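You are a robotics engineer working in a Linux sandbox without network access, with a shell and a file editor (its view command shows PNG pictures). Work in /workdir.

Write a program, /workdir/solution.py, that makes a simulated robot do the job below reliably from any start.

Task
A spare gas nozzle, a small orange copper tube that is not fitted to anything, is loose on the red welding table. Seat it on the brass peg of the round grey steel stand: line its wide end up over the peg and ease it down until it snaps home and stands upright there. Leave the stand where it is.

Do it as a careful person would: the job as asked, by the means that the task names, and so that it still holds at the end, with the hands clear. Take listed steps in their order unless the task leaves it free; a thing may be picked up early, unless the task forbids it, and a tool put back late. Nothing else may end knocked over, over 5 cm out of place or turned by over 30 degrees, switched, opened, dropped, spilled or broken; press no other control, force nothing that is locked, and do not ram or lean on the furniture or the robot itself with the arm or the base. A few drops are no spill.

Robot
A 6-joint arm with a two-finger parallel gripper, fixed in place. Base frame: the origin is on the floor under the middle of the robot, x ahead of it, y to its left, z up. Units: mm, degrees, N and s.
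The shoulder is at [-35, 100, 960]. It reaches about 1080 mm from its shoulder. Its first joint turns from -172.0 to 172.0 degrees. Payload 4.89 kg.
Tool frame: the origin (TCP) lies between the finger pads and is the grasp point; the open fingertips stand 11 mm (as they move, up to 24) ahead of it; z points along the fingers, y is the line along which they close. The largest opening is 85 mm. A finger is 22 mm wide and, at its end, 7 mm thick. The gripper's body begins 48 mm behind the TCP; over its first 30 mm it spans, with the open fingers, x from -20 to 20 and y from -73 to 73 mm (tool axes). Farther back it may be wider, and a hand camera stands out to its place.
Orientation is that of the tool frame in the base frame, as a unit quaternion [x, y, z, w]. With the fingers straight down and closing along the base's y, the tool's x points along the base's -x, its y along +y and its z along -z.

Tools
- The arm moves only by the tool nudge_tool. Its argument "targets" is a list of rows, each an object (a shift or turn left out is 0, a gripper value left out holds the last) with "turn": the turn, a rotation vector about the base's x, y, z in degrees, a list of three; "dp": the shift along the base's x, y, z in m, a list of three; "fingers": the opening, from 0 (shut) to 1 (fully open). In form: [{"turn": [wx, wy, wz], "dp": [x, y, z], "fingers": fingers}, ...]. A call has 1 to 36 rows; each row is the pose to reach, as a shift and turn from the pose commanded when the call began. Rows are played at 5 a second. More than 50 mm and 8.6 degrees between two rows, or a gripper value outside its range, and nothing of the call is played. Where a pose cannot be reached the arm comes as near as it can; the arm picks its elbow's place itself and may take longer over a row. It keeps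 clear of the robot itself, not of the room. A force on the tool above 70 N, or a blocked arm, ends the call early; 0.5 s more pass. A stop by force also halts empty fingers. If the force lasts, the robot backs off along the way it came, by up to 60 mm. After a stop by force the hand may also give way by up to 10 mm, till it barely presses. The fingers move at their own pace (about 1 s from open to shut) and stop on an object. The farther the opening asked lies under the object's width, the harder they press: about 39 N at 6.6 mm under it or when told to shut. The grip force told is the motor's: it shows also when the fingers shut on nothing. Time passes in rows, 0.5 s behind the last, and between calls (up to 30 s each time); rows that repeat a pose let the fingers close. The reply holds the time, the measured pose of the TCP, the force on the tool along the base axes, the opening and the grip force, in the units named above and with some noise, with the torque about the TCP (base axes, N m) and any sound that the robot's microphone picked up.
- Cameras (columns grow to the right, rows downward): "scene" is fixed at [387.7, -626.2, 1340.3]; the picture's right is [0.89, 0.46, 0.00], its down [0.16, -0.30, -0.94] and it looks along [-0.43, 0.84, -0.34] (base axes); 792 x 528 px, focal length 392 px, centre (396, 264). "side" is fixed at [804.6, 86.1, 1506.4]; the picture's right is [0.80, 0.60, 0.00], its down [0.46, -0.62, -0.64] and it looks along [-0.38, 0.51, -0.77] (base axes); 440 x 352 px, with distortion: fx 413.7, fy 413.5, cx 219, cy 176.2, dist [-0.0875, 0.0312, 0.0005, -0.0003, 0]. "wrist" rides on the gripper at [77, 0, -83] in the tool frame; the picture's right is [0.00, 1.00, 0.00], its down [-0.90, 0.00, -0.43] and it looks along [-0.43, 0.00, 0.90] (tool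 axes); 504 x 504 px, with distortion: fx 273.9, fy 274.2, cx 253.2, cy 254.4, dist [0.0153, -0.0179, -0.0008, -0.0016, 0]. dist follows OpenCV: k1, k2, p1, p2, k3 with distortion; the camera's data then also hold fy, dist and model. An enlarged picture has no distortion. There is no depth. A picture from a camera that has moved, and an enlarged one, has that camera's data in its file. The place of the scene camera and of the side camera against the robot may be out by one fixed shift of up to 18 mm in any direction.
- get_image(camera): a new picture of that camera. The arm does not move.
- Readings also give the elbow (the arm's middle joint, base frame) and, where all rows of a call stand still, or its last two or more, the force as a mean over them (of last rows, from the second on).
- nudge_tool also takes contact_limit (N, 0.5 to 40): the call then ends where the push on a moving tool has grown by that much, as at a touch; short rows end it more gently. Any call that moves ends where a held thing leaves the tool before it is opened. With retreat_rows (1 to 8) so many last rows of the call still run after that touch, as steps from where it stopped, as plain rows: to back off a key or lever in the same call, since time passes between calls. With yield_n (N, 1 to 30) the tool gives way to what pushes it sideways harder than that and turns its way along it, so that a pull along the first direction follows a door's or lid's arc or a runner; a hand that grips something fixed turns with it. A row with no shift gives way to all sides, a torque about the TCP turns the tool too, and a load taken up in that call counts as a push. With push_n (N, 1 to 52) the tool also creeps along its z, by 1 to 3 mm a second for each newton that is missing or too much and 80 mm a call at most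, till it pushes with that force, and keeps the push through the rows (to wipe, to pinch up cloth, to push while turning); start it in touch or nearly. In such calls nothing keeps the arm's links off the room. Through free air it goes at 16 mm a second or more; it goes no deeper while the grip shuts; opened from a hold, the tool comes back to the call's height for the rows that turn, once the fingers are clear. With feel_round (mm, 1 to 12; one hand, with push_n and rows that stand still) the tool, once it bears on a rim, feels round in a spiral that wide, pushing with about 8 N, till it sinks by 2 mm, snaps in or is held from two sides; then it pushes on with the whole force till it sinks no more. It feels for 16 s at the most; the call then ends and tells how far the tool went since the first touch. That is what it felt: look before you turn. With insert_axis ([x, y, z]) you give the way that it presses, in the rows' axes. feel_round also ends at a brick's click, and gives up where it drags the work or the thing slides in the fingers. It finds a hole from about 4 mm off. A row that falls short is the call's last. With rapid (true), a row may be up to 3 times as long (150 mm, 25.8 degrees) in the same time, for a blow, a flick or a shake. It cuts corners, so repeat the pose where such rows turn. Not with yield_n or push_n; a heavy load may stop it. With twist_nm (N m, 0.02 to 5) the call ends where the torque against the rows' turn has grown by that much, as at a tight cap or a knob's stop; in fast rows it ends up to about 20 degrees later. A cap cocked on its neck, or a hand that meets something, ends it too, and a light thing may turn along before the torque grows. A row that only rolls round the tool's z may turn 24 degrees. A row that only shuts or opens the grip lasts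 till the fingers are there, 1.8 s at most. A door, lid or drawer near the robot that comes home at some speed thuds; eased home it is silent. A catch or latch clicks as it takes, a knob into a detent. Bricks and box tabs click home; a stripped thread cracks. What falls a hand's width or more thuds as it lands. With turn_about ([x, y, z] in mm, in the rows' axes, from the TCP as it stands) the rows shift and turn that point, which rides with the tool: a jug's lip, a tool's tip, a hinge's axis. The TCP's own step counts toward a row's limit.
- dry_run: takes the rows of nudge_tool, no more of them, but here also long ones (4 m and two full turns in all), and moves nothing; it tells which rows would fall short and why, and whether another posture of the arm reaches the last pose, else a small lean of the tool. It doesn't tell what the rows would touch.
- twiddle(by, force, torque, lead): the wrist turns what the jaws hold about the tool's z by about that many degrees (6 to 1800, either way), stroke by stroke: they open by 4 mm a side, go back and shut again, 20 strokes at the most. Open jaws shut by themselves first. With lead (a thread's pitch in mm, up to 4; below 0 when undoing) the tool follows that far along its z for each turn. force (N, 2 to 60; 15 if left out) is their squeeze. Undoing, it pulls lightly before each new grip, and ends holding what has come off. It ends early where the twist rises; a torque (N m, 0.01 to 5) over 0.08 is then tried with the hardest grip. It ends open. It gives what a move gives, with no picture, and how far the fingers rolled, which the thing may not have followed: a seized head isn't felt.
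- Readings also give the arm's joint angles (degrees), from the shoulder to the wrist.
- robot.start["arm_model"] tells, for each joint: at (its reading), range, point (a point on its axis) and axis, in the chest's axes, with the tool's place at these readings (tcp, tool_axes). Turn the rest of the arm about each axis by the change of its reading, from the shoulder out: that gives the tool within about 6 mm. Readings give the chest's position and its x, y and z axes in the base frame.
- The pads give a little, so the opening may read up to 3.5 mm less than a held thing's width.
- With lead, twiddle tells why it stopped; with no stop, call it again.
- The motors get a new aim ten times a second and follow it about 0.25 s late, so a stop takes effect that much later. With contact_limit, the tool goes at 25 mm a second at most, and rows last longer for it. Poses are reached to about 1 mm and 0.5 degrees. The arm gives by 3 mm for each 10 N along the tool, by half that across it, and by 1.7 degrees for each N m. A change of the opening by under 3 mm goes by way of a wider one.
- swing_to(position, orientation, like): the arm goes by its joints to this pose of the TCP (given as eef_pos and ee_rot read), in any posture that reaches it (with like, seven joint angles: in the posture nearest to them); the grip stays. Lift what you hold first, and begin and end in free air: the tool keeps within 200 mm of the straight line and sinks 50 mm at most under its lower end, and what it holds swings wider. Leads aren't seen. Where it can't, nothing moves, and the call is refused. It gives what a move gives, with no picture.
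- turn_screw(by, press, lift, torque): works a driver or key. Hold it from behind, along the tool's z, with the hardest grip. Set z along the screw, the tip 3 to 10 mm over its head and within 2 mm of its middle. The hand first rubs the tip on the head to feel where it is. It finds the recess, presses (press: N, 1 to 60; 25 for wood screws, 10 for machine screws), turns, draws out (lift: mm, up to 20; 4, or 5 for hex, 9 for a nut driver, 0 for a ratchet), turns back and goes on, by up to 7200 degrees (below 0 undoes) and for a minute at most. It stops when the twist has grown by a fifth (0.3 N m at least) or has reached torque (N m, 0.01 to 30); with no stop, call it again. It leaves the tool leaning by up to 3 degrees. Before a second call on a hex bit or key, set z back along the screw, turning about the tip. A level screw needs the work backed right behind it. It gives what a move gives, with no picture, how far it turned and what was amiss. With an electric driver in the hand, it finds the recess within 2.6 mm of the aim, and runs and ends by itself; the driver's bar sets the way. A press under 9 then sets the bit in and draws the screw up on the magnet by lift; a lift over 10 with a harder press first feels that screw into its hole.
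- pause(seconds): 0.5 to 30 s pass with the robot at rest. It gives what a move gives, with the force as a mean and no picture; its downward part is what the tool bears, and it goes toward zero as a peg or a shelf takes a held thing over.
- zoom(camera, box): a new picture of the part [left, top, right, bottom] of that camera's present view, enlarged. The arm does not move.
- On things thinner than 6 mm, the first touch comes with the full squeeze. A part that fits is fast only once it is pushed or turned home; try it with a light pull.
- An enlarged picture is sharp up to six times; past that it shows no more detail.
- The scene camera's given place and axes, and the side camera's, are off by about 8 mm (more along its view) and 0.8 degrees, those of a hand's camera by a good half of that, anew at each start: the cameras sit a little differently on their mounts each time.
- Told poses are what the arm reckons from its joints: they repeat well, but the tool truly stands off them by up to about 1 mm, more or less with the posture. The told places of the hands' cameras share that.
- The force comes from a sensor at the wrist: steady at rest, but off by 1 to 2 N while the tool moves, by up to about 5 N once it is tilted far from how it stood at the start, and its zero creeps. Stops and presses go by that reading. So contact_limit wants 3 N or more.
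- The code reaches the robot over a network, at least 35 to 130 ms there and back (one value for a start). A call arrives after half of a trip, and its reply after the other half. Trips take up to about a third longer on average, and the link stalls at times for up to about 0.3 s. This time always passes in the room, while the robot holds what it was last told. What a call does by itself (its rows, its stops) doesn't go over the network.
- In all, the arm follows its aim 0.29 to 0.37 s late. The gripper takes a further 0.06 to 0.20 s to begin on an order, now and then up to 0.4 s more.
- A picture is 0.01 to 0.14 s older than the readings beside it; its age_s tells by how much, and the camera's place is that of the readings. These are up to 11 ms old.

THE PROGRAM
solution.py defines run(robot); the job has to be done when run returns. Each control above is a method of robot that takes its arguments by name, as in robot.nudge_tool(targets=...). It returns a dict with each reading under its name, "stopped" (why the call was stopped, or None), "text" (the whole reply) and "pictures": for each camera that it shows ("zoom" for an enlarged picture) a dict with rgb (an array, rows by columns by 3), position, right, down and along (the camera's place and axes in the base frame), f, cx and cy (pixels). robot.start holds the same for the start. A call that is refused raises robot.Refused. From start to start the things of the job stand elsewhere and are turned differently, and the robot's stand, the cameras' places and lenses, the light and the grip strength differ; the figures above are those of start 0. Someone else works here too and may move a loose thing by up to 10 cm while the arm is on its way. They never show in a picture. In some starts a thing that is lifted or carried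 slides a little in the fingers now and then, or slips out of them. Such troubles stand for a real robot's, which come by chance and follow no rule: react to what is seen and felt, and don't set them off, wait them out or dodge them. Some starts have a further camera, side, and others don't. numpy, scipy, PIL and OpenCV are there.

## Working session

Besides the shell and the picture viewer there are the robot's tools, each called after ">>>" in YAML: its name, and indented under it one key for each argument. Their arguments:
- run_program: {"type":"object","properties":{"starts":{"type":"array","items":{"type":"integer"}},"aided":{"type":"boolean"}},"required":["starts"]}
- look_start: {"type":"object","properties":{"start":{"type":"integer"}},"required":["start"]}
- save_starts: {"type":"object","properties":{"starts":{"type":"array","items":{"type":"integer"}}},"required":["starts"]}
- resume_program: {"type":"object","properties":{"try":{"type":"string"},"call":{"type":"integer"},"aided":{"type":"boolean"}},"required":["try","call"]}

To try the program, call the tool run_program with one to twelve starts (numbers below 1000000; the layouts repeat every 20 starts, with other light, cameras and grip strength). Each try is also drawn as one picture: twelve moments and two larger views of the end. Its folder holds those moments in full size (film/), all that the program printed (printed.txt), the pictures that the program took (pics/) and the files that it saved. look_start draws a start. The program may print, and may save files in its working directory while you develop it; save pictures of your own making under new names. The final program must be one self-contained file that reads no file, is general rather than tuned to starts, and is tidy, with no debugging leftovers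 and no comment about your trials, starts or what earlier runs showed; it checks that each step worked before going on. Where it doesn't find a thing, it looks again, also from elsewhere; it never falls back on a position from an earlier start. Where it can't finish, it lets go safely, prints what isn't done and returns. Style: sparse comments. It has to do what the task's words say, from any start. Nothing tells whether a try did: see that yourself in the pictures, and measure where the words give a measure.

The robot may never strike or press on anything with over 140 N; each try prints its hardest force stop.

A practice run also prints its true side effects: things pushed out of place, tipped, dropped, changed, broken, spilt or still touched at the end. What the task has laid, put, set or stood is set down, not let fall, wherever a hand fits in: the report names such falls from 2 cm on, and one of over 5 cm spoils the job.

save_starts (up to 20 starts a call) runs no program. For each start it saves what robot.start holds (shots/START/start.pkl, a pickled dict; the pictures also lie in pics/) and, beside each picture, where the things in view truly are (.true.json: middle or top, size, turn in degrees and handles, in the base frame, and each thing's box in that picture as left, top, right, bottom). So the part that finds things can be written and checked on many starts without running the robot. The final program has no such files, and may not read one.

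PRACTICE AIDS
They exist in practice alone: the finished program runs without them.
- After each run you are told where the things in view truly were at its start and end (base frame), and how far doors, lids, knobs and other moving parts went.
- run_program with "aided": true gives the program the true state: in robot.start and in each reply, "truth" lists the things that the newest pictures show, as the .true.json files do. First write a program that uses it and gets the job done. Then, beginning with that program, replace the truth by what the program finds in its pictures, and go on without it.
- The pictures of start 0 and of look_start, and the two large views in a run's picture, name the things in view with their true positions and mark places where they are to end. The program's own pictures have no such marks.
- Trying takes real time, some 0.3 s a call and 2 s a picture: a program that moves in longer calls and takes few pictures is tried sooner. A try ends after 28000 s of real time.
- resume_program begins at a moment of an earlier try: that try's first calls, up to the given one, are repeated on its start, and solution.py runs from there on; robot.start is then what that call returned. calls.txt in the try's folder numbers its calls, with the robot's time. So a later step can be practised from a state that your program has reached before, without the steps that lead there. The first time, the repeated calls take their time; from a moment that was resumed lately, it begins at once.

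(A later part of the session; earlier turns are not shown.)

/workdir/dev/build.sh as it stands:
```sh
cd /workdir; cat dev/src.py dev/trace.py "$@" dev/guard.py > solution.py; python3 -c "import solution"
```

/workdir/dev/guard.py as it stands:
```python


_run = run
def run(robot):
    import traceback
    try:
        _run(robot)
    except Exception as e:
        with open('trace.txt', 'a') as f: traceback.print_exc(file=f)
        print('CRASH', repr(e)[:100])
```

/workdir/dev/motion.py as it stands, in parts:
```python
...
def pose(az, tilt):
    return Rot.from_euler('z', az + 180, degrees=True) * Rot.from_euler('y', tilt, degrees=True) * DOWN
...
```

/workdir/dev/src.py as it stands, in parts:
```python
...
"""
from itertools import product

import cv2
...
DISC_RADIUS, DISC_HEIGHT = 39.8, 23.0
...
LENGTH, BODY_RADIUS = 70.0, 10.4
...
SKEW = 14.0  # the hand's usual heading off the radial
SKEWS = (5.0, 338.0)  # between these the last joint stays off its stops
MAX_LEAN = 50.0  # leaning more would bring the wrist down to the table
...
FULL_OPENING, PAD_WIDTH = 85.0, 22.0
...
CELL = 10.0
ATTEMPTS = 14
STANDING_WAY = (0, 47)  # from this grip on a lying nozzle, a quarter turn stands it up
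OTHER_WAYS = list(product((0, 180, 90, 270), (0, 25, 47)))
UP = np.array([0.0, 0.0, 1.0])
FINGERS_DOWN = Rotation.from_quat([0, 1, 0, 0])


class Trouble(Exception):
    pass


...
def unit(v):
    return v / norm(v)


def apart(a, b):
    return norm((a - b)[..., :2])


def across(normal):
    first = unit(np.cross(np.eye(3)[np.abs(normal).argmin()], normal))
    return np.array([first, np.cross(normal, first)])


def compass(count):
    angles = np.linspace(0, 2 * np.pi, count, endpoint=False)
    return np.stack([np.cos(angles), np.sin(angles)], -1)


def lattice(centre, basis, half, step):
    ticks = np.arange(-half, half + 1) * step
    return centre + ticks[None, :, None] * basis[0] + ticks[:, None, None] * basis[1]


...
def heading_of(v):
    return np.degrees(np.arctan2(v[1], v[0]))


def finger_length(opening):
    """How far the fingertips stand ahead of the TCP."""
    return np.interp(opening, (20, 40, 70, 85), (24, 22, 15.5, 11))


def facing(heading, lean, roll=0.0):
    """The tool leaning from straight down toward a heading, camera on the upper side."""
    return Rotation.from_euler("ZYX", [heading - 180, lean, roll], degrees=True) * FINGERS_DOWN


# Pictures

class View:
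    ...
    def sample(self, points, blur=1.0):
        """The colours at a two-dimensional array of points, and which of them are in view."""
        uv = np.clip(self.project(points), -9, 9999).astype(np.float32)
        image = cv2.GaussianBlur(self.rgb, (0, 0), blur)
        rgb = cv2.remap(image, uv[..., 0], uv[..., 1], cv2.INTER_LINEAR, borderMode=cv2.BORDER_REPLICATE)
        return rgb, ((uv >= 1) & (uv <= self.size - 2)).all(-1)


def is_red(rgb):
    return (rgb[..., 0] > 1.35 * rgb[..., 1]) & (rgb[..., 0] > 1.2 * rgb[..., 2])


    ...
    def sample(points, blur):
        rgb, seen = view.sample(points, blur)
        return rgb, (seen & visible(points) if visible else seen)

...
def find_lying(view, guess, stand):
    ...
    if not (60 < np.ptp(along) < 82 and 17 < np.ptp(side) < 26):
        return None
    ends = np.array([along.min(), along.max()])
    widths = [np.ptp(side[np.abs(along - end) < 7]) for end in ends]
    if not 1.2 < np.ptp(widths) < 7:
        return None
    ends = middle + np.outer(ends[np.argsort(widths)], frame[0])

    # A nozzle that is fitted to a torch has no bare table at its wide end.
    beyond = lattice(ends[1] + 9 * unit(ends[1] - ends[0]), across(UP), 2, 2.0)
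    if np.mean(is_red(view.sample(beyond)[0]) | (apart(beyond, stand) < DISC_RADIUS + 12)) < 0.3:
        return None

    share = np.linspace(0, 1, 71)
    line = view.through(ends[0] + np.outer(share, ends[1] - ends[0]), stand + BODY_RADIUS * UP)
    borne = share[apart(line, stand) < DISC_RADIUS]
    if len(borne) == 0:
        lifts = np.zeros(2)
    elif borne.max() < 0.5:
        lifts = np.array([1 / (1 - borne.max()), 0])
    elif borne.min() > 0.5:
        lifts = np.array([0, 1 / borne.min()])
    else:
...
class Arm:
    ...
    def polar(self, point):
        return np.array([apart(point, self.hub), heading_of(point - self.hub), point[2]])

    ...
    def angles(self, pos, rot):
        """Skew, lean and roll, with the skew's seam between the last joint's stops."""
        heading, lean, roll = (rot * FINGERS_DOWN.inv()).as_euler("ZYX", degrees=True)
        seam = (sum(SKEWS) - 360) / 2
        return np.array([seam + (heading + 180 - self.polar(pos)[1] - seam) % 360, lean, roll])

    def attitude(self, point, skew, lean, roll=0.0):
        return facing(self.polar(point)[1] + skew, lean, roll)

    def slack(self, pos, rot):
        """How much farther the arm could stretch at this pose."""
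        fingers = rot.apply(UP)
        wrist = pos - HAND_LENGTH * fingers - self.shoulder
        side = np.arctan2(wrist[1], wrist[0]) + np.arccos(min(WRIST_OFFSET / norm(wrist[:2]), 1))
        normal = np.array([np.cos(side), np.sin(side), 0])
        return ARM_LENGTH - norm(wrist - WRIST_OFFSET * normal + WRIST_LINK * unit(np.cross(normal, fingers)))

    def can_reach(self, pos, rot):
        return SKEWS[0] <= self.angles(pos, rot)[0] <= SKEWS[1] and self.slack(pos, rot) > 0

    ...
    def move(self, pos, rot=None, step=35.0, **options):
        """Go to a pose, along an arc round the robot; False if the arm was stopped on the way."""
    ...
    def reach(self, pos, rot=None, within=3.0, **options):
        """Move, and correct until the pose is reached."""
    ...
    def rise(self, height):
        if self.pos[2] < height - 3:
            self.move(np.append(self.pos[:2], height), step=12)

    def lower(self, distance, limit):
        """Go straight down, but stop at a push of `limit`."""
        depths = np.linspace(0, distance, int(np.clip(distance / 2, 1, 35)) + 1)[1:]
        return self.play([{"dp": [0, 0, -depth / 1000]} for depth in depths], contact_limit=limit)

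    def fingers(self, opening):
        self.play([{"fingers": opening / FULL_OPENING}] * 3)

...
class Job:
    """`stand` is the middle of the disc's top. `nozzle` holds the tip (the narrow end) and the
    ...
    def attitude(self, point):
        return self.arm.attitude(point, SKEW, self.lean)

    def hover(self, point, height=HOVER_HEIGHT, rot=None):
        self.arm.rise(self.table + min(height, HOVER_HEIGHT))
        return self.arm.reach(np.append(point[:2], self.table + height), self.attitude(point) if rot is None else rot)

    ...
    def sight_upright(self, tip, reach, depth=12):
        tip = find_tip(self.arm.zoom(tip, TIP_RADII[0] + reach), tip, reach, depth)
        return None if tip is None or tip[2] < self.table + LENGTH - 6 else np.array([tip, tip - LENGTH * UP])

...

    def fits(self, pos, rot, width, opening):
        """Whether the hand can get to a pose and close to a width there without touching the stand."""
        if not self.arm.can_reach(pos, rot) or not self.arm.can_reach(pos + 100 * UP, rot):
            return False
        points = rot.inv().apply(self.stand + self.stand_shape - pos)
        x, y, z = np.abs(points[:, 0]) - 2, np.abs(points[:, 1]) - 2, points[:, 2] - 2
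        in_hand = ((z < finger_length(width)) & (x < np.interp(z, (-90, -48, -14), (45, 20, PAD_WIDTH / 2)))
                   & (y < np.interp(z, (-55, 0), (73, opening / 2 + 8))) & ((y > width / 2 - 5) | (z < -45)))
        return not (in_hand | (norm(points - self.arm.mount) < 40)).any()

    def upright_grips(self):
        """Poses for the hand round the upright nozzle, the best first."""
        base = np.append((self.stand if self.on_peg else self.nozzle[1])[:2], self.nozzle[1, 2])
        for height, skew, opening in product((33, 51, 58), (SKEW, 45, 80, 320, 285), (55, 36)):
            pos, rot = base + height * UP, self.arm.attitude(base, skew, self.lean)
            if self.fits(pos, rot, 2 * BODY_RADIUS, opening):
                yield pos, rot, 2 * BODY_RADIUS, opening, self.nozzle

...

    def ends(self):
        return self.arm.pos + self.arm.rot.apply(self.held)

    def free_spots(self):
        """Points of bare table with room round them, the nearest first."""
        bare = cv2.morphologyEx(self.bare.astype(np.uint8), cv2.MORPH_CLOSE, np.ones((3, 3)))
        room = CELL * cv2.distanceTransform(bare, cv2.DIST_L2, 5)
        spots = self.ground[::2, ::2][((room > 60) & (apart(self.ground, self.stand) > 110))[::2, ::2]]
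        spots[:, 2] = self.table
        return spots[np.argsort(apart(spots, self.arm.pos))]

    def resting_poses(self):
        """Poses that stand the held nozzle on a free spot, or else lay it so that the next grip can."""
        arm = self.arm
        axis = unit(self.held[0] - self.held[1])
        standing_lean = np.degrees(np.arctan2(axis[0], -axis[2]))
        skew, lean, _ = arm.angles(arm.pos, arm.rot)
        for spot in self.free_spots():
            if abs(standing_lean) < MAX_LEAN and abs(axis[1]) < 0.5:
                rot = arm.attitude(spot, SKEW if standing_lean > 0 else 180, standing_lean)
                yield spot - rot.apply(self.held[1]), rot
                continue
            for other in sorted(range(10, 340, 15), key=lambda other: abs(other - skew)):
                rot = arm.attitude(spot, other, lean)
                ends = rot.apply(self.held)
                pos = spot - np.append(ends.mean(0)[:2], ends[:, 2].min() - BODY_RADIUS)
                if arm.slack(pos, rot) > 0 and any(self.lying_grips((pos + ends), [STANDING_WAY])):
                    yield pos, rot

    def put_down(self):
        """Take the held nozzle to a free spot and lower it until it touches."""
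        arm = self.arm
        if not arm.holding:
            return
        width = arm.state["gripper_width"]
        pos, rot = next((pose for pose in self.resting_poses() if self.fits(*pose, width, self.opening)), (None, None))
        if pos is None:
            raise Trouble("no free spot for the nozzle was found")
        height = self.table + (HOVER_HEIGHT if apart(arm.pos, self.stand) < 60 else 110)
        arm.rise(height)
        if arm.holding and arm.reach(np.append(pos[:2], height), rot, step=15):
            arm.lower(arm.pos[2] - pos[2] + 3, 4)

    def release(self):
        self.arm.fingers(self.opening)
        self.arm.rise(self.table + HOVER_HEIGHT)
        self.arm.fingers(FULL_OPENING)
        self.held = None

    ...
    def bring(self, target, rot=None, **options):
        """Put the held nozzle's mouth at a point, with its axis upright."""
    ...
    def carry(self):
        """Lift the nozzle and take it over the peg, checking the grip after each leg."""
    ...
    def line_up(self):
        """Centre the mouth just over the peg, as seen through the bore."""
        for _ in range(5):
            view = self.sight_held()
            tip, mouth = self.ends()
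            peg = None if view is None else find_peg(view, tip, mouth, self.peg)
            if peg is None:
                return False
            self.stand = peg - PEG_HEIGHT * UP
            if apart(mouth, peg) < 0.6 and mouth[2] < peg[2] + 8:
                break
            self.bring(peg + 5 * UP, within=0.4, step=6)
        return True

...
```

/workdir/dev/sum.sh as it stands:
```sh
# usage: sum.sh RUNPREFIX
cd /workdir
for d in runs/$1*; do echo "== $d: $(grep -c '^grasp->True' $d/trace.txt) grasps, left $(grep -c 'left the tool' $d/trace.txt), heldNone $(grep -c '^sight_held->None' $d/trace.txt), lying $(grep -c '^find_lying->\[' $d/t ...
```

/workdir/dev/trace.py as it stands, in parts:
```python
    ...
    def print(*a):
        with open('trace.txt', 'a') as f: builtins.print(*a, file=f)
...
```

View /workdir/v.png

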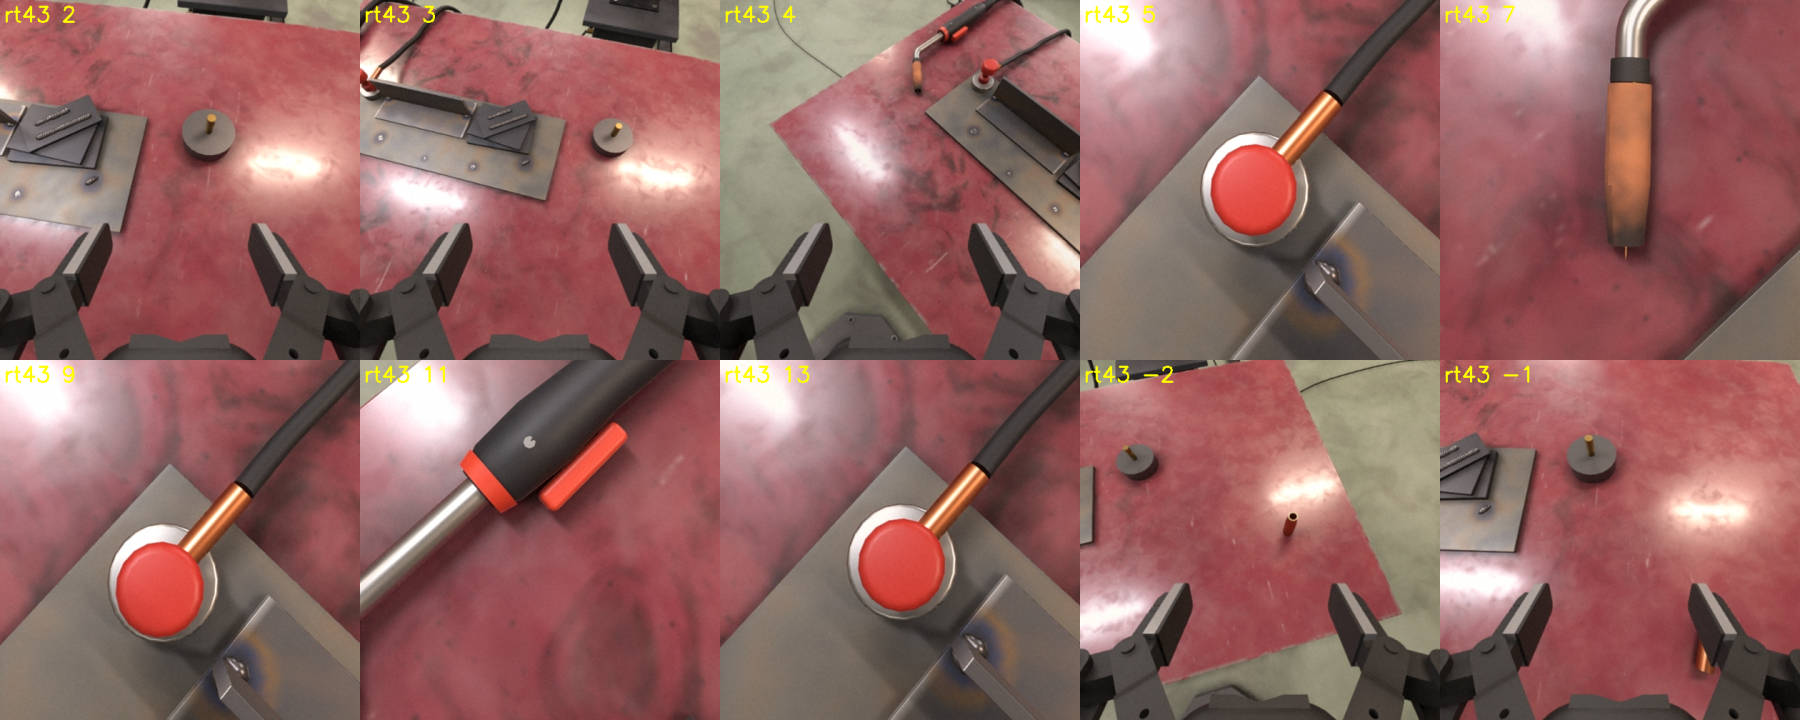

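```bash
cd /workdir && python3 - <<'EOF'
s=open('dev/src.py').read()
def rep(a,b):
    global s
    assert s.count(a)==1,a
    s=s.replace(a,b)
def between(a,b,new):
    global s
    i=s.index(a); j=s.index(b,i); s=s[:i]+new+s[j:]
rep('''from itertools import product
''','''from collections import namedtuple
from itertools import product
''')
between('STANDING_WAY = ','UP = ','''STANDING_LEAN = 47.0  # a lying nozzle taken at this lean can be stood up by a quarter turn
''')
rep('''class Trouble(Exception):''','''# The hand's pose, the width and the opening of the fingers, and the nozzle's ends once they have shut.
Grip = namedtuple("Grip", "pos rot width opening nozzle")


class Trouble(Exception):''')
s=s.replace('FINGERS_DOWN = Rotation.from_quat([0, 1, 0, 0])\n\n\n#','FINGERS_DOWN = Rotation.from_quat([0, 1, 0, 0])\n\n#')
rep('''# Pictures
''','''def lying_grip(nozzle, turn=0, lean=STANDING_LEAN, twist=0, station=LENGTH / 2, opening=45):
    """A grip at `station` from the mouth, heading `turn` off the line from tip to mouth.

    A quarter turn takes the nozzle by its two ends. The fingers straighten out a small `twist`.
    """
    tip, mouth = nozzle
    width = 2 * BODY_RADIUS
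    if turn % 180:
        width, opening, station = LENGTH, FULL_OPENING, LENGTH / 2
    rot = facing(heading_of(mouth - tip) + turn + twist, lean)
    point = mouth + station * unit(tip - mouth)
    lowest = rot.apply([-np.sign(lean) * PAD_WIDTH / 2, 0, finger_length(width)])
    aligned = point + Rotation.from_euler("z", twist, degrees=True).apply(nozzle - point)
    return Grip(point - 7.5 * UP - lowest, rot, width, opening, aligned)


# Pictures
''')
between('    # A nozzle that is fitted','    share = ','''    # A nozzle that is fitted to a torch has no bare table at its wide end.
    beyond = lattice(ends[1] + 7 * unit(ends[1] - ends[0]), across(UP), 2, 1.5)
    rgb = view.sample(beyond)[0]
    if np.mean(is_red(rgb) | (rgb.min(-1) > 170) | (apart(beyond, stand) < DISC_RADIUS + 10)) < 0.4:
        return None

''')
between('    def can_reach','    def row','''    def can_reach(self, pos, rot, spare=0.0):
        """Whether a pose and the way down to it are in reach."""
        return (SKEWS[0] <= self.angles(pos, rot)[0] <= SKEWS[1]
                and min(self.slack(pos, rot), self.slack(pos + 130 * UP, rot)) > spare)

''')
between('    def fits(','        points = rot.inv()','''    def fits(self, grip, spare=0.0):
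        """Whether the hand can get to a grip and work its fingers there without touching the stand."""
        pos, rot, width, opening, _ = grip
        if not self.arm.can_reach(pos, rot, spare):
            return False
''')
between('    def upright_grips','    def ends','''    def grips(self):
        """Ways to take the nozzle, the best first."""
        if self.upright:
            base = np.append((self.stand if self.on_peg else self.nozzle[1])[:2], self.nozzle[1, 2])
            for height, skew, opening in product((33, 51, 58), (SKEW, 45, 80, 320, 285), (55, 36)):
                rot = self.arm.attitude(base, skew, self.lean)
                yield Grip(base + height * UP, rot, 2 * BODY_RADIUS, opening, self.nozzle)
        else:
            twists = (0, 7, -7, 14, -14)
            for twist, opening in product(twists, (45, 32)):
                yield lying_grip(self.nozzle, twist=twist, opening=opening)
            for twist, station, turn, lean in product(twists, (35, 22, 12), (0, 180, 90, 270), (20, 0, 40)):
                yield lying_grip(self.nozzle, turn, lean, twist, station, 36)

    def grasp(self):
        """Come down round the nozzle and shut the fingers; True if it is held."""
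        arm = self.arm
        grip = next(filter(self.fits, self.grips()), None)
        if grip is None:
            raise Trouble("the nozzle is where the hand cannot take it")
        pos, rot, width, self.opening, nozzle = grip
        self.hover(pos, rot=rot)
        arm.fingers(self.opening)
        for height, options in ((nozzle[:, 2].max() + 40, {"step": 15}), (pos[2], {"step": 8, "contact_limit": 6})):
            if not arm.reach(np.append(pos[:2], max(height, pos[2])), rot, **options):
                return False
            if self.upright and not self.on_peg:
                seen = self.sight_upright(nozzle[0], 12)
                if seen is None:
                    return False
                pos, nozzle = pos + (seen - nozzle)[0], seen
        arm.reach(pos, rot, within=0.7, step=3, contact_limit=6)
        arm.fingers(width + 8)
        arm.fingers(0)
        self.nozzle, self.held = nozzle, arm.rot.inv().apply(nozzle - arm.pos)
        return arm.holding and abs(arm.state["gripper_width"] - width) < 5

''')
between('    def free_spots','    def release','''    def free_spots(self):
        """Points of bare table with room round them, the nearest first."""
        bare = cv2.morphologyEx(self.bare.astype(np.uint8), cv2.MORPH_CLOSE, np.ones((3, 3)))
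        room = CELL * cv2.distanceTransform(bare, cv2.DIST_L2, 5)
        spots = self.ground[::2, ::2][((room > 60) & (apart(self.ground, self.stand) > 110))[::2, ::2]]
        if self.upright and apart(self.nozzle[1], self.stand) > 70:
            spots = np.vstack([spots, self.nozzle[1]])
        spots[:, 2] = self.table
        return spots[np.argsort(apart(spots, self.arm.pos))]

    def resting_places(self):
        """Grips that stand the held nozzle on a free spot, or else lay it so that the next grip can."""
        arm = self.arm
        width = arm.state["gripper_width"]
        axis = unit(self.held[0] - self.held[1])
        standing_lean = np.degrees(np.arctan2(axis[0], -axis[2]))
        skew, lean, _ = arm.angles(arm.pos, arm.rot)
        for spot in self.free_spots():
            if abs(standing_lean) < MAX_LEAN and abs(axis[1]) < 0.5:
                rot = arm.attitude(spot, SKEW if standing_lean > 0 else 180, standing_lean)
                yield Grip(spot - rot.apply(self.held[1]), rot, width, self.opening, None)
                continue
            for new_skew in sorted(range(10, 340, 15), key=lambda other: abs(other - skew)):
                rot = arm.attitude(spot, new_skew, lean)
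                ends = rot.apply(self.held)
                pos = spot - np.append(ends.mean(0)[:2], ends[:, 2].min() - BODY_RADIUS)
                if self.fits(lying_grip(pos + ends), spare=20):
                    yield Grip(pos, rot, width, self.opening, None)

    def put_down(self):
        """Take the held nozzle to a free spot and lower it until it touches."""
        arm = self.arm
        if not arm.holding:
            return
        place = next(filter(self.fits, self.resting_places()), None)
        if place is None:
            raise Trouble("no free spot for the nozzle was found")
        past_stand = apart(arm.pos, self.stand) < apart(arm.pos, place.pos) + DISC_RADIUS + 20
        height = self.table + (150 if past_stand else 105)
        arm.rise(height)
        if arm.holding and arm.reach(np.append(place.pos[:2], height), place.rot, step=15):
            arm.lower(arm.pos[2] - place.pos[2] + 3, 4)

''')
rep("apart(mouth, peg) < 0.6","apart(mouth, peg) < 0.8")
open('dev/src.py','w').write(s)
EOF
cat > dev/x_stress.py <<'EOF'


def _note(*a):
    with open('trace.txt', 'a') as f: print('HOOK', *a, file=f)


def topple(job, rng, near_stand=False):
    arm = job.arm
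    home = job.nozzle[1].copy()
    arm.move(arm.pos + 85 * UP, step=12)
    p = home + rng.uniform(0, 0.8) * (job.stand - home)
    if near_stand:
        a = rng.uniform(-1.5, 1.5)
        p = job.stand + Rotation.from_rotvec(a * UP).apply(unit((home - job.stand) * [1, 1, 0])) * rng.uniform(55, 85)
    r, b, _ = arm.polar(p)
    arm.move(np.append(p[:2], arm.pos[2]), job.attitude(p))
    lean = 5 if r < 890 else 18
    yaw = rng.uniform(0, 330) if r < 860 else rng.uniform(10, 100)
    arm.move(arm.pos, facing(b + 14, lean))
    arm.move(arm.pos, facing(b + yaw, lean))
    arm.move(np.append(arm.pos[:2], job.table + (58 if near_stand else 42)), step=10, contact_limit=5)


def run(robot):
    rng = np.random.default_rng(int(np.asarray(robot.start['pictures']['wrist']['rgb'], int).sum()))
    kind = KINDS[rng.integers(len(KINDS))]
    thread, grasp = Job.thread, Job.grasp
    done = []
    def t(job):
        if done or kind == 'moved':
            return thread(job)
        done.append(1); arm = job.arm
        if kind in ('topple', 'near'):
            topple(job, rng, kind == 'near')
        elif kind == 'stand':
            job.stand = job.stand + np.append(compass(16)[rng.integers(16)], 0) * rng.uniform(8, 95)
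            return thread(job)
        elif kind == 'loose':
            thread(job)
        elif kind in ('over', 'disc', 'beside'):
            job.carry()
            d = dict(over=rng.uniform(2, 9), disc=rng.uniform(18, 30), beside=rng.uniform(52, 62))[kind]
            u = Rotation.from_rotvec(rng.uniform(-2, 2) * UP).apply(unit((job.nozzle[1] - job.stand) * [1, 1, 0]))
            job.bring(job.peg + 20 * UP + d * u, step=10)
            if kind != 'over':
                arm.lower(45 if kind == 'disc' else 70, 4)
        arm.fingers(job.opening)
        _note('let go', arm.pos)
        return False
    def g(job):
        if kind == 'moved' and not done:
            done.append(1)
            job.nozzle = job.nozzle + np.append(compass(16)[rng.integers(16)], 0) * rng.uniform(8, 60)
        return grasp(job)
    Job.thread, Job.grasp = t, g
    _note(kind); print(kind)
    _plain(robot)
EOF
echo '
_plain = run' >> dev/trace.py
echo "KINDS = ['topple', 'near']" > dev/kinds.py; sh dev/build.sh dev/kinds.py dev/x_stress.py
```

```text
(no output)
```

>>> run_program:
  starts: [0,1,2,3,4,6,7,9,12,13,15,16]

```text
start 0: the program ran to its end; ended at 204 s after 99 calls; force stops 0; side effects: none; picture: runs/016_start0/film.png
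truly, at the start (base frame, mm): nozzle stand middle [648.0, 497.0, 777.0], turned -4.0 degrees
truly, at the end (base frame, mm): nozzle stand middle [648.0, 497.0, 777.0], turned -4.0 degrees; new gas nozzle middle [648.0, 497.0, 808.0], turned -88.0 degrees
near
The nozzle is seated on the peg.

start 1: the program ran to its end; ended at 365 s after 179 calls; force stops 0; side effects: none; picture: runs/016_start1/film.png
truly, at the start (base frame, mm): nozzle stand middle [631.0, 564.0, 777.0], turned -88.0 degrees
truly, at the end (base frame, mm): nozzle stand middle [615.0, 560.0, 777.0], turned -96.0 degrees; new gas nozzle middle [615.0, 560.0, 808.0], turned -47.0 degrees
topple
The nozzle is seated on the peg.

start 2: the program ran to its end; ended at 491 s after 195 calls; force stops 0; side effects: nozzle stand/cap tipped; picture: runs/016_start2/film.png
truly, at the start (base frame, mm): nozzle stand middle [634.0, 499.0, 777.0], turned -179.0 degrees
truly, at the end (base frame, mm): nozzle stand middle [634.0, 498.0, 777.0], turned -179.0 degrees; new gas nozzle middle [669.0, 555.0, 760.0], turned 56.0 degrees
near
Not done, the nozzle is not seated: it did not go home in any attempt

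start 3: the program ran to its end; ended at 197 s after 109 calls; force stops 0; side effects: none; picture: runs/016_start3/film.png
truly, at the start (base frame, mm): nozzle stand middle [716.0, 538.0, 777.0], turned -61.0 degrees; thin test plate middle [530.0, 675.0, 769.0], turned -50.0 degrees; thick test plate middle [531.0, 668.0, 762.0], turned -42.0 degrees; welded test plate middle [547.0, 681.0, 774.0], turned -7.0 degrees; steel base plate middle [430.0, 725.0, 754.0], turned -45.0 degrees
truly, at the end (base frame, mm): nozzle stand middle [716.0, 538.0, 777.0], turned -61.0 degrees; new gas nozzle middle [716.0, 538.0, 808.0], turned -50.0 degrees; welded test plate middle [547.0, 681.0, 774.0], turned -7.0 degrees; thin test plate middle [530.0, 675.0, 769.0], turned -50.0 degrees; thick test plate middle [531.0, 668.0, 762.0], turned -42.0 degrees; steel base plate middle [430.0, 725.0, 754.0], turned -45.0 degrees
truly, parts that move: torch trigger slides from 0 (shut) to 5 (open) mm: -0 at the start, -0 to -0 on the way, -0 at the end
topple
The nozzle is seated on the peg.

start 4: the program ran to its end; ended at 157 s after 85 calls; force stops 0; side effects: none; picture: runs/016_start4/film.png
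truly, at the start (base frame, mm): nozzle stand middle [467.0, 588.0, 777.0], turned 146.0 degrees
truly, at the end (base frame, mm): nozzle stand middle [467.0, 588.0, 777.0], turned 146.0 degrees; new gas nozzle middle [467.0, 588.0, 808.0], turned -71.0 degrees
near
The nozzle is seated on the peg.

start 6: the program ran to its end; ended at 242 s after 124 calls; force stops 0; side effects: none; picture: runs/016_start6/film.png
truly, at the start (base frame, mm): nozzle stand middle [794.0, 672.0, 777.0], turned 153.0 degrees; new gas nozzle middle [742.0, 460.0, 785.0], turned -45.0 degrees
truly, at the end (base frame, mm): nozzle stand middle [794.0, 673.0, 777.0], turned 153.0 degrees; new gas nozzle middle [794.0, 673.0, 808.0], turned -89.0 degrees; welded test plate middle [547.0, 964.0, 774.0], turned -7.0 degrees
topple
The nozzle is seated on the peg.

start 7: the program ran to its end; ended at 358 s after 185 calls; force stops 0; side effects: none; picture: runs/016_start7/film.png
truly, at the start (base frame, mm): nozzle stand middle [436.0, 818.0, 777.0], turned -63.0 degrees
truly, at the end (base frame, mm): nozzle stand middle [436.0, 818.0, 777.0], turned -63.0 degrees; new gas nozzle middle [436.0, 818.0, 808.0], turned 79.0 degrees; thin test plate middle [495.0, 1063.0, 769.0], turned -50.0 degrees; thick test plate middle [496.0, 1057.0, 762.0], turned -42.0 degrees; welded test plate middle [511.0, 1070.0, 774.0], turned -7.0 degrees; steel base plate middle [395.0, 1114.0, 754.0], turned -45.0 degrees; tacked steel tee middle [375.0, 1184.0, 786.0], turned -45.0 degrees
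near
The nozzle is seated on the peg.

start 9: the program ran to its end; ended at 191 s after 109 calls; force stops 0; side effects: none; picture: runs/016_start9/film.png
truly, at the start (base frame, mm): nozzle stand middle [711.0, 682.0, 777.0], turned 139.0 degrees
truly, at the end (base frame, mm): nozzle stand middle [711.0, 682.0, 777.0], turned 139.0 degrees; new gas nozzle middle [710.0, 682.0, 808.0], turned 59.0 degrees
topple
The nozzle is seated on the peg.

start 12: the program ran to its end; ended at 204 s after 99 calls; force stops 0; side effects: none; picture: runs/016_start12/film.png
truly, at the start (base frame, mm): nozzle stand middle [610.0, 691.0, 777.0], turned 146.0 degrees
truly, at the end (base frame, mm): nozzle stand middle [610.0, 691.0, 777.0], turned 146.0 degrees; new gas nozzle middle [610.0, 691.0, 808.0], turned -40.0 degrees; thick test plate middle [531.0, 1022.0, 762.0], turned -42.0 degrees; welded test plate middle [547.0, 1035.0, 774.0], turned -7.0 degrees; thin test plate middle [530.0, 1028.0, 769.0], turned -50.0 degrees
topple
The nozzle is seated on the peg.

start 13: the program ran to its end; ended at 59 s after 38 calls; force stops 0; side effects: nozzle stand/cap tipped; picture: runs/016_start13/film.png
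truly, at the start (base frame, mm): nozzle stand middle [845.0, 640.0, 777.0], turned 142.0 degrees; new gas nozzle middle [813.0, 530.0, 785.0], turned -45.0 degrees
truly, at the end (base frame, mm): nozzle stand middle [845.0, 640.0, 777.0], turned 142.0 degrees; new gas nozzle middle [876.0, 591.0, 760.0], turned -48.0 degrees
near
Not done, the nozzle is not seated: the nozzle is where the hand cannot take it

start 15: the program ran to its end; ended at 154 s after 82 calls; force stops 0; side effects: none; picture: runs/016_start15/film.png
truly, at the start (base frame, mm): nozzle stand middle [581.0, 542.0, 777.0], turned 156.0 degrees
truly, at the end (base frame, mm): nozzle stand middle [581.0, 542.0, 777.0], turned 156.0 degrees; new gas nozzle middle [581.0, 542.0, 808.0], turned 62.0 degrees
topple
The nozzle is seated on the peg.

start 16: the program ran to its end; ended at 164 s after 81 calls; force stops 0; side effects: none; picture: runs/016_start16/film.png
truly, at the start (base frame, mm): nozzle stand middle [645.0, 641.0, 777.0], turned 52.0 degrees
truly, at the end (base frame, mm): nozzle stand middle [644.0, 641.0, 777.0], turned 52.0 degrees; new gas nozzle middle [644.0, 641.0, 808.0], turned -117.0 degrees
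near
The nozzle is seated on the peg.
```

```bash
cd /workdir && sh dev/sum.sh 016
```

```text
== runs/016_start0: 4 grasps, left 0, heldNone 0, lying 2, graspFalse 0, enterFalse 0, pegNone 0, seatedFalse 0, calFalse 0, snap 1
== runs/016_start1: 8 grasps, left 4, heldNone 0, lying 6, graspFalse 0, enterFalse 0, pegNone 1, seatedFalse 0, calFalse 0, snap 1
== runs/016_start12: 4 grasps, left 0, heldNone 0, lying 2, graspFalse 0, enterFalse 0, pegNone 0, seatedFalse 0, calFalse 0, snap 1
== runs/016_start13: 1 grasps, left 0, heldNone 0, lying 1, graspFalse 0, enterFalse 0, pegNone 0, seatedFalse 0, calFalse 0, snap 0
== runs/016_start15: 3 grasps, left 0, heldNone 0, lying 1, graspFalse 0, enterFalse 0, pegNone 0, seatedFalse 0, calFalse 0, snap 1
== runs/016_start16: 3 grasps, left 0, heldNone 0, lying 1, graspFalse 0, enterFalse 0, pegNone 0, seatedFalse 0, calFalse 0, snap 1
== runs/016_start2: 2 grasps, left 2, heldNone 0, lying 13, graspFalse 12, enterFalse 0, pegNone 0, seatedFalse 0, calFalse 0, snap 0
== runs/016_start3: 3 grasps, left 0, heldNone 0, lying 1, graspFalse 0, enterFalse 0, pegNone 0, seatedFalse 0, calFalse 0, snap 1
== runs/016_start4: 3 grasps, left 0, heldNone 0, lying 1, graspFalse 0, enterFalse 0, pegNone 0, seatedFalse 0, calFalse 0, snap 1
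== runs/016_start6: 5 grasps, left 2, heldNone 0, lying 3, graspFalse 0, enterFalse 0, pegNone 0, seatedFalse 0, calFalse 0, snap 1
== runs/016_start7: 9 grasps, left 4, heldNone 0, lying 6, graspFalse 0, enterFalse 0, pegNone 0, seatedFalse 0, calFalse 0, snap 1
== runs/016_start9: 4 grasps, left 1, heldNone 1, lying 1, graspFalse 0, enterFalse 0, pegNone 0, seatedFalse 0, calFalse 0, snap 1
```

```bash
cd /workdir && cat > dev/tr.sh <<'EOF'
cd /workdir; r=$1; n=${2:-40}
grep -v "^sight_upright\|^thread\|^carry\|^line_up\|^sight_held->view\|^find_peg->\[\|^spot_\|^find_lying->None" runs/$r/trace.txt | sed 's/stopped in row/row/;s/; the commanded pose.*//;s/the held thing left the tool/LEFT/;s/\[\[\[/[/;s/\]\]\]/]/' | cut -c1-140 | head -$n
EOF
for r in 016_start1 016_start2 016_start7 016_start13; do echo == $r; sh dev/tr.sh $r $( [ $r = 016_start2 ] && echo 14 || echo 34); done
```

```text
== 016_start1
HOOK topple
calibrate->True [[632.1 564.7 771.8] [ 3.4 -2.7 -1.8] 43.2]
grasp->True [[778.8 567.6 781.6] [13.8 43. 0.3] 55 20.4 24.9 [[ 25. 0.9 -27.4] [-22.7 0.7 23.8]
  ! 38.9 [779.1 567.7 866.5] 0.0 STOP ['row 9: LEFT
HOOK let go [688.1 565.6 791.1]
put_down->None [676.5 585. 820.6] [699.9 548.7 765.4]] [81.1 5. 0. ] [-0.2 -0.3 0.1] 55.2]
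find_lying->[[849.8 646. 759.2] [789.2 610.9 759.2]] 
grasp->True [[812.8 626.4 776.8] [335.9 39.9 -0.3] 36 20.8 25.0 [[ 20.9 -0.2 40.5] [-32.8 0.1 -4.5]
  ! 92.5 [813.  626.5 889.4] 0.0 STOP ['row 12: LEFT
put_down->None [853.4 638.2 871.8] [786.1 618.8 871.8]] [335.9 39.9 -0.3] [-1.2 -2.5 0.7] 0.0]
find_lying->[[891.5 640.8 759.2] [825.6 617.3 759.2]] 
grasp->True [[851.6 627.9 776.8] [334. 39.9 -0. ] 36 20.8 25.0 [[ 21. 0.3 40.5] [-32.7 0.5 -4.4]
  ! 137.4 [851.8 627.7 898.9] 0.0 STOP ['heard: thud', 'row 12: LEFT
put_down->None [892.9 636.5 881.3] [824.6 621.2 881.3]] [334. 39.9 -0. ] [-1.8 -1.3 -0.8] 0.0]
find_lying->[[919.5 611.2 759.2] [850.4 622. 759.2]] 
grasp->True [[865. 618.6 776.9] [320.4 40.3 -0. ] 36 20.8 24.7 [[ 30.5 -0.4 49.2] [-22.8 -0.1 3.9]
  ! 194.0 [565.5 692.8 778.2] 20.8 STOP []
put_down->None [606.6 656.2 760.4] [554.6 703. 760.5]] [263.7 40.3 -0.3] [-1.0 -0.1 -0.1] 20.8]
find_lying->[[606.3 655.9 759.2] [554.3 702.7 759.2]] 
grasp->True [[588.1 672.8 776. ] [85.6 47.1 -0.5] 45 20.8 24.6 [[-29.2 -0.2 -6.7] [ 18.4 -0.4 44.5]
  ! 227.3 [587.9 672.8 850.4] 0.0 STOP ['row 8: LEFT
put_down->None [606.1 655.9 833.6] [554.1 702.7 833.6]] [85.6 47.1 -0.5] [0.5 1.3 2.0] 0.0]
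find_lying->[[583.2 647.6 759.2] [524.5 685.7 759.2]] 
grasp->True [[562.9 661.1 776.1] [93.9 47.3 -0.5] 45 20.8 24.9 [[-29. -0.2 -6.4] [ 18.5 -0.1 45. ]
put_down->None [582.9 647.6 836.7] [524.3 685.8 836.7]] [94. 47.3 -0.4] [0.4 0.5 1.0] 0.0]
find_lying->[[565.9 618.3 759.2] [506. 654.6 759.2]] 
grasp->True [[544.4 631.3 776.1] [95.8 46.9 -0.5] 45 20.8 24.6 [[-29.5 0.1 -6.8] [ 18.3 0. 44.3]
  ! 292.0 [530.  626.4 795.7] 20.8 STOP []
put_down->None [539.9 640.2 820.8] [540.5 639.6 750.8]] [180.6 -43. -0.8] [-1.1 -1.7 1.8] 20.8]
grasp->True [[543. 640.4 781.7] [14.2 43.1 0.5] 55 20.0 24.8 [[ 25.4 0.1 -27. ] [-22.4 -0.3 24.1]
find_peg->None 
enter->True [9.2 [0.1 -1.7 1.3]]
  ! 352.9 [615.5 561.9 804.9] 19.6 STOP ['heard: snap']
press->None [29.2 snap [-0.2 -1.6 1.3]]
== 016_start2
HOOK near
calibrate->True [[633.3 499.1 773.5] [-0.6 1.9 -1. ] 42.6]
grasp->True [[810.9 531.4 783. ] [13.9 42.4 0.1] 55 20.9 32.7 [[ 25.3 0.2 -27.4] [-21.9 0.1 24.3]
  ! 40.6 [638.  575.8 868.4] 0.0 STOP ['heard: thud', 'row 7: LEFT
HOOK let go [637.5 575.3 808.5]
put_down->None [654.2 559.8 838. ] [622.9 588.5 782.3]] [272.5 5.1 0.1] [0.0 -0.1 0.4] 55.2]
find_lying->[[602.5 556.2 760.9] [672.4 560.1 760.9]] 
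grasp->True [[637.3 563.2 771.5] [48.8 19.9 -0.5] 85.0 70.1 32.6 [[ -8.4 -35. 8.5] [ -8.3 35. 8. ]
  ! 89.9 [637.  563.2 898.4] 0.0 STOP ['row 12: LEFT
put_down->None [602.3 556.3 887.6] [672.2 560. 887.9]] [48.8 20. -0.2] [0.3 0.4 0.7] 0.0]
find_lying->[[640.5 573.9 760.9] [698.4 534.6 760.9]] 
  ! 114.2 [661.3 559.8 789.9] 31.7 STOP []
grasp->False [[661.3 559.8 789.9] [282.6 47.2 -0. ] 32 31.7 0.7 None]
find_lying->[[639.9 574.2 760.9] [697.9 535. 760.9]] 
== 016_start7
HOOK near
calibrate->True [[437.1 818.8 774. ] [-2.3 2.1 5.2] 43.4]
grasp->True [[708.8 566.7 784.3] [13.5 43.7 -0.3] 55 20.4 38.6 [[ 25.4 0.4 -26.4] [-22.9 0.7 24.3]
HOOK let go [491.9 850.3 808.5]
put_down->None [485.3 864.8 841.4] [498.7 837.8 778.3]] [53. 18.1 -0.1] [-0.6 0.0 0.4] 55.6]
find_lying->[[454.2 894.9 761.4] [488. 833.6 761.4]] 
grasp->True [[475.3 866.9 772.6] [324.7 20. 0.1] 85.0 70.0 37.4 [[ -8.3 -34.7 8.8] [ -8.6 35.3 8.8]
  ! 101.6 [558.9 824.5 901.1] 0.0 STOP ['row 10: LEFT
put_down->None [525.4 814.5 889.7] [594.6 824.9 890.1]] [40.1 19.9 0.4] [-0.9 0.2 0.3] 0.0]
find_lying->[[582.4 857.4 761.4] [583.4 787.4 761.4]] 
grasp->True [[583. 815. 779.4] [33.4 39.5 -0.1] 36 20.8 38.6 [[ 21.3 0. 40.9] [-32.7 0. -3.7]
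  ! 125.1 [583.6 815.3 901.3] 0.0  ['heard: thud']
put_down->None [583. 857.7 883.3] [584. 787.7 883.3]] [33.5 39.5 -0.1] [-1.4 1.5 0.7] 0.0]
find_lying->[[723.6 810. 761.4] [708.8 741.6 761.4]] 
grasp->True [[714.7 769.4 779.4] [28. 40.4 -0.4] 36 20.8 39.0 [[ 20. 0.2 40.6] [-33.3 0.2 -4.7]
  ! 171.9 [635.8 665.1 779.5] 20.8 STOP []
put_down->None [664.4 634.9 761.6] [616. 685.5 761.5]] [264.5 40.5 -0.2] [0.5 1.8 2.8] 20.8]
find_lying->[[664.2 637.5 761.4] [616.2 688.5 761.4]] 
grasp->True [[647.2 655.7 778.4] [85.1 46.9 0. ] 45 20.8 38.5 [[-29.5 -0.1 -6.6] [ 18.4 -0.1 44.5]
  ! 205.3 [647.  655.8 844.6] 0.0 STOP ['row 8: LEFT
put_down->None [664. 637.6 827.6] [616. 688.5 827.6]] [85. 46.8 -0.1] [-2.2 -0.5 0.2] 0.0]
find_lying->[[640.1 630. 761.4] [589. 677.8 761.4]] 
grasp->True [[621.7 647. 778.2] [88. 46.8 -0.1] 45 20.8 38.6 [[-29.4 0.1 -6.8] [ 18.5 0.3 44.3]
  ! 232.2 [621.3 647.  855.9] 0.0 STOP ['row 8: LEFT
put_down->None [639.5 629.9 839. ] [588.5 677.8 839.2]] [87.4 47. -0.6] [-2.0 -0.5 -0.8] 0.0]
find_lying->[[621.4 632.9 761.4] [571. 681.4 761.4]] 
grasp->True [[603.3 650.2 778.5] [86. 47.1 -0.2] 45 20.8 38.2 [[-29.6 0. -6.7] [ 18.1 0.2 44.6]
put_down->None [599.9 659.8 819.4] [600. 659.9 749.4]] [180.3 -43. -0.3] [-0.5 3.1 5.3] 20.8]
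grasp->True [[603.4 661.7 784. ] [14. 43.2 -0. ] 55 19.6 38.9 [[ 25. -0.2 -27. ] [-22.9 -0.2 24. ]
  ! 300.9 [603.  661.7 857.9] 0.0 STOP ['row 8: LEFT
put_down->None [602.7 661.5 894.7] [602.7 661.5 824.7]] [14. 43.2 -0. ] [-0.9 2.3 1.1] 0.0]
grasp->True [[604.7 662.4 784.4] [14.4 43. -0. ] 55 19.6 38.5 [[ 24.7 0.1 -26.7] [-23.1 0.2 24.5]
enter->True [9.6 [-1.1 1.5 1.1]]
  ! 345.3 [436.8 822.7 807.8] 19.6 STOP ['heard: snap']
== 016_start13
HOOK near
calibrate->True [[846.7 639. 773. ] [-4.1 0.3 2.3] 41.7]
grasp->True [[813.4 530. 782.8] [13.4 41.2 -0.1] 55 20.9 34.8 [[ 24.5 0.6 -27.7] [-21.5 0.7 25.1]
HOOK let go [863.8 565.2 808. ]
put_down->None [874.4 575.2 841.9] [855.5 555.6 777.5]] [10.4 18.3 0.2] [-0.5 -0.3 -0.1] 55.1]
find_lying->[[904. 613.7 760.4] [851.9 566.9 760.4]] 
```

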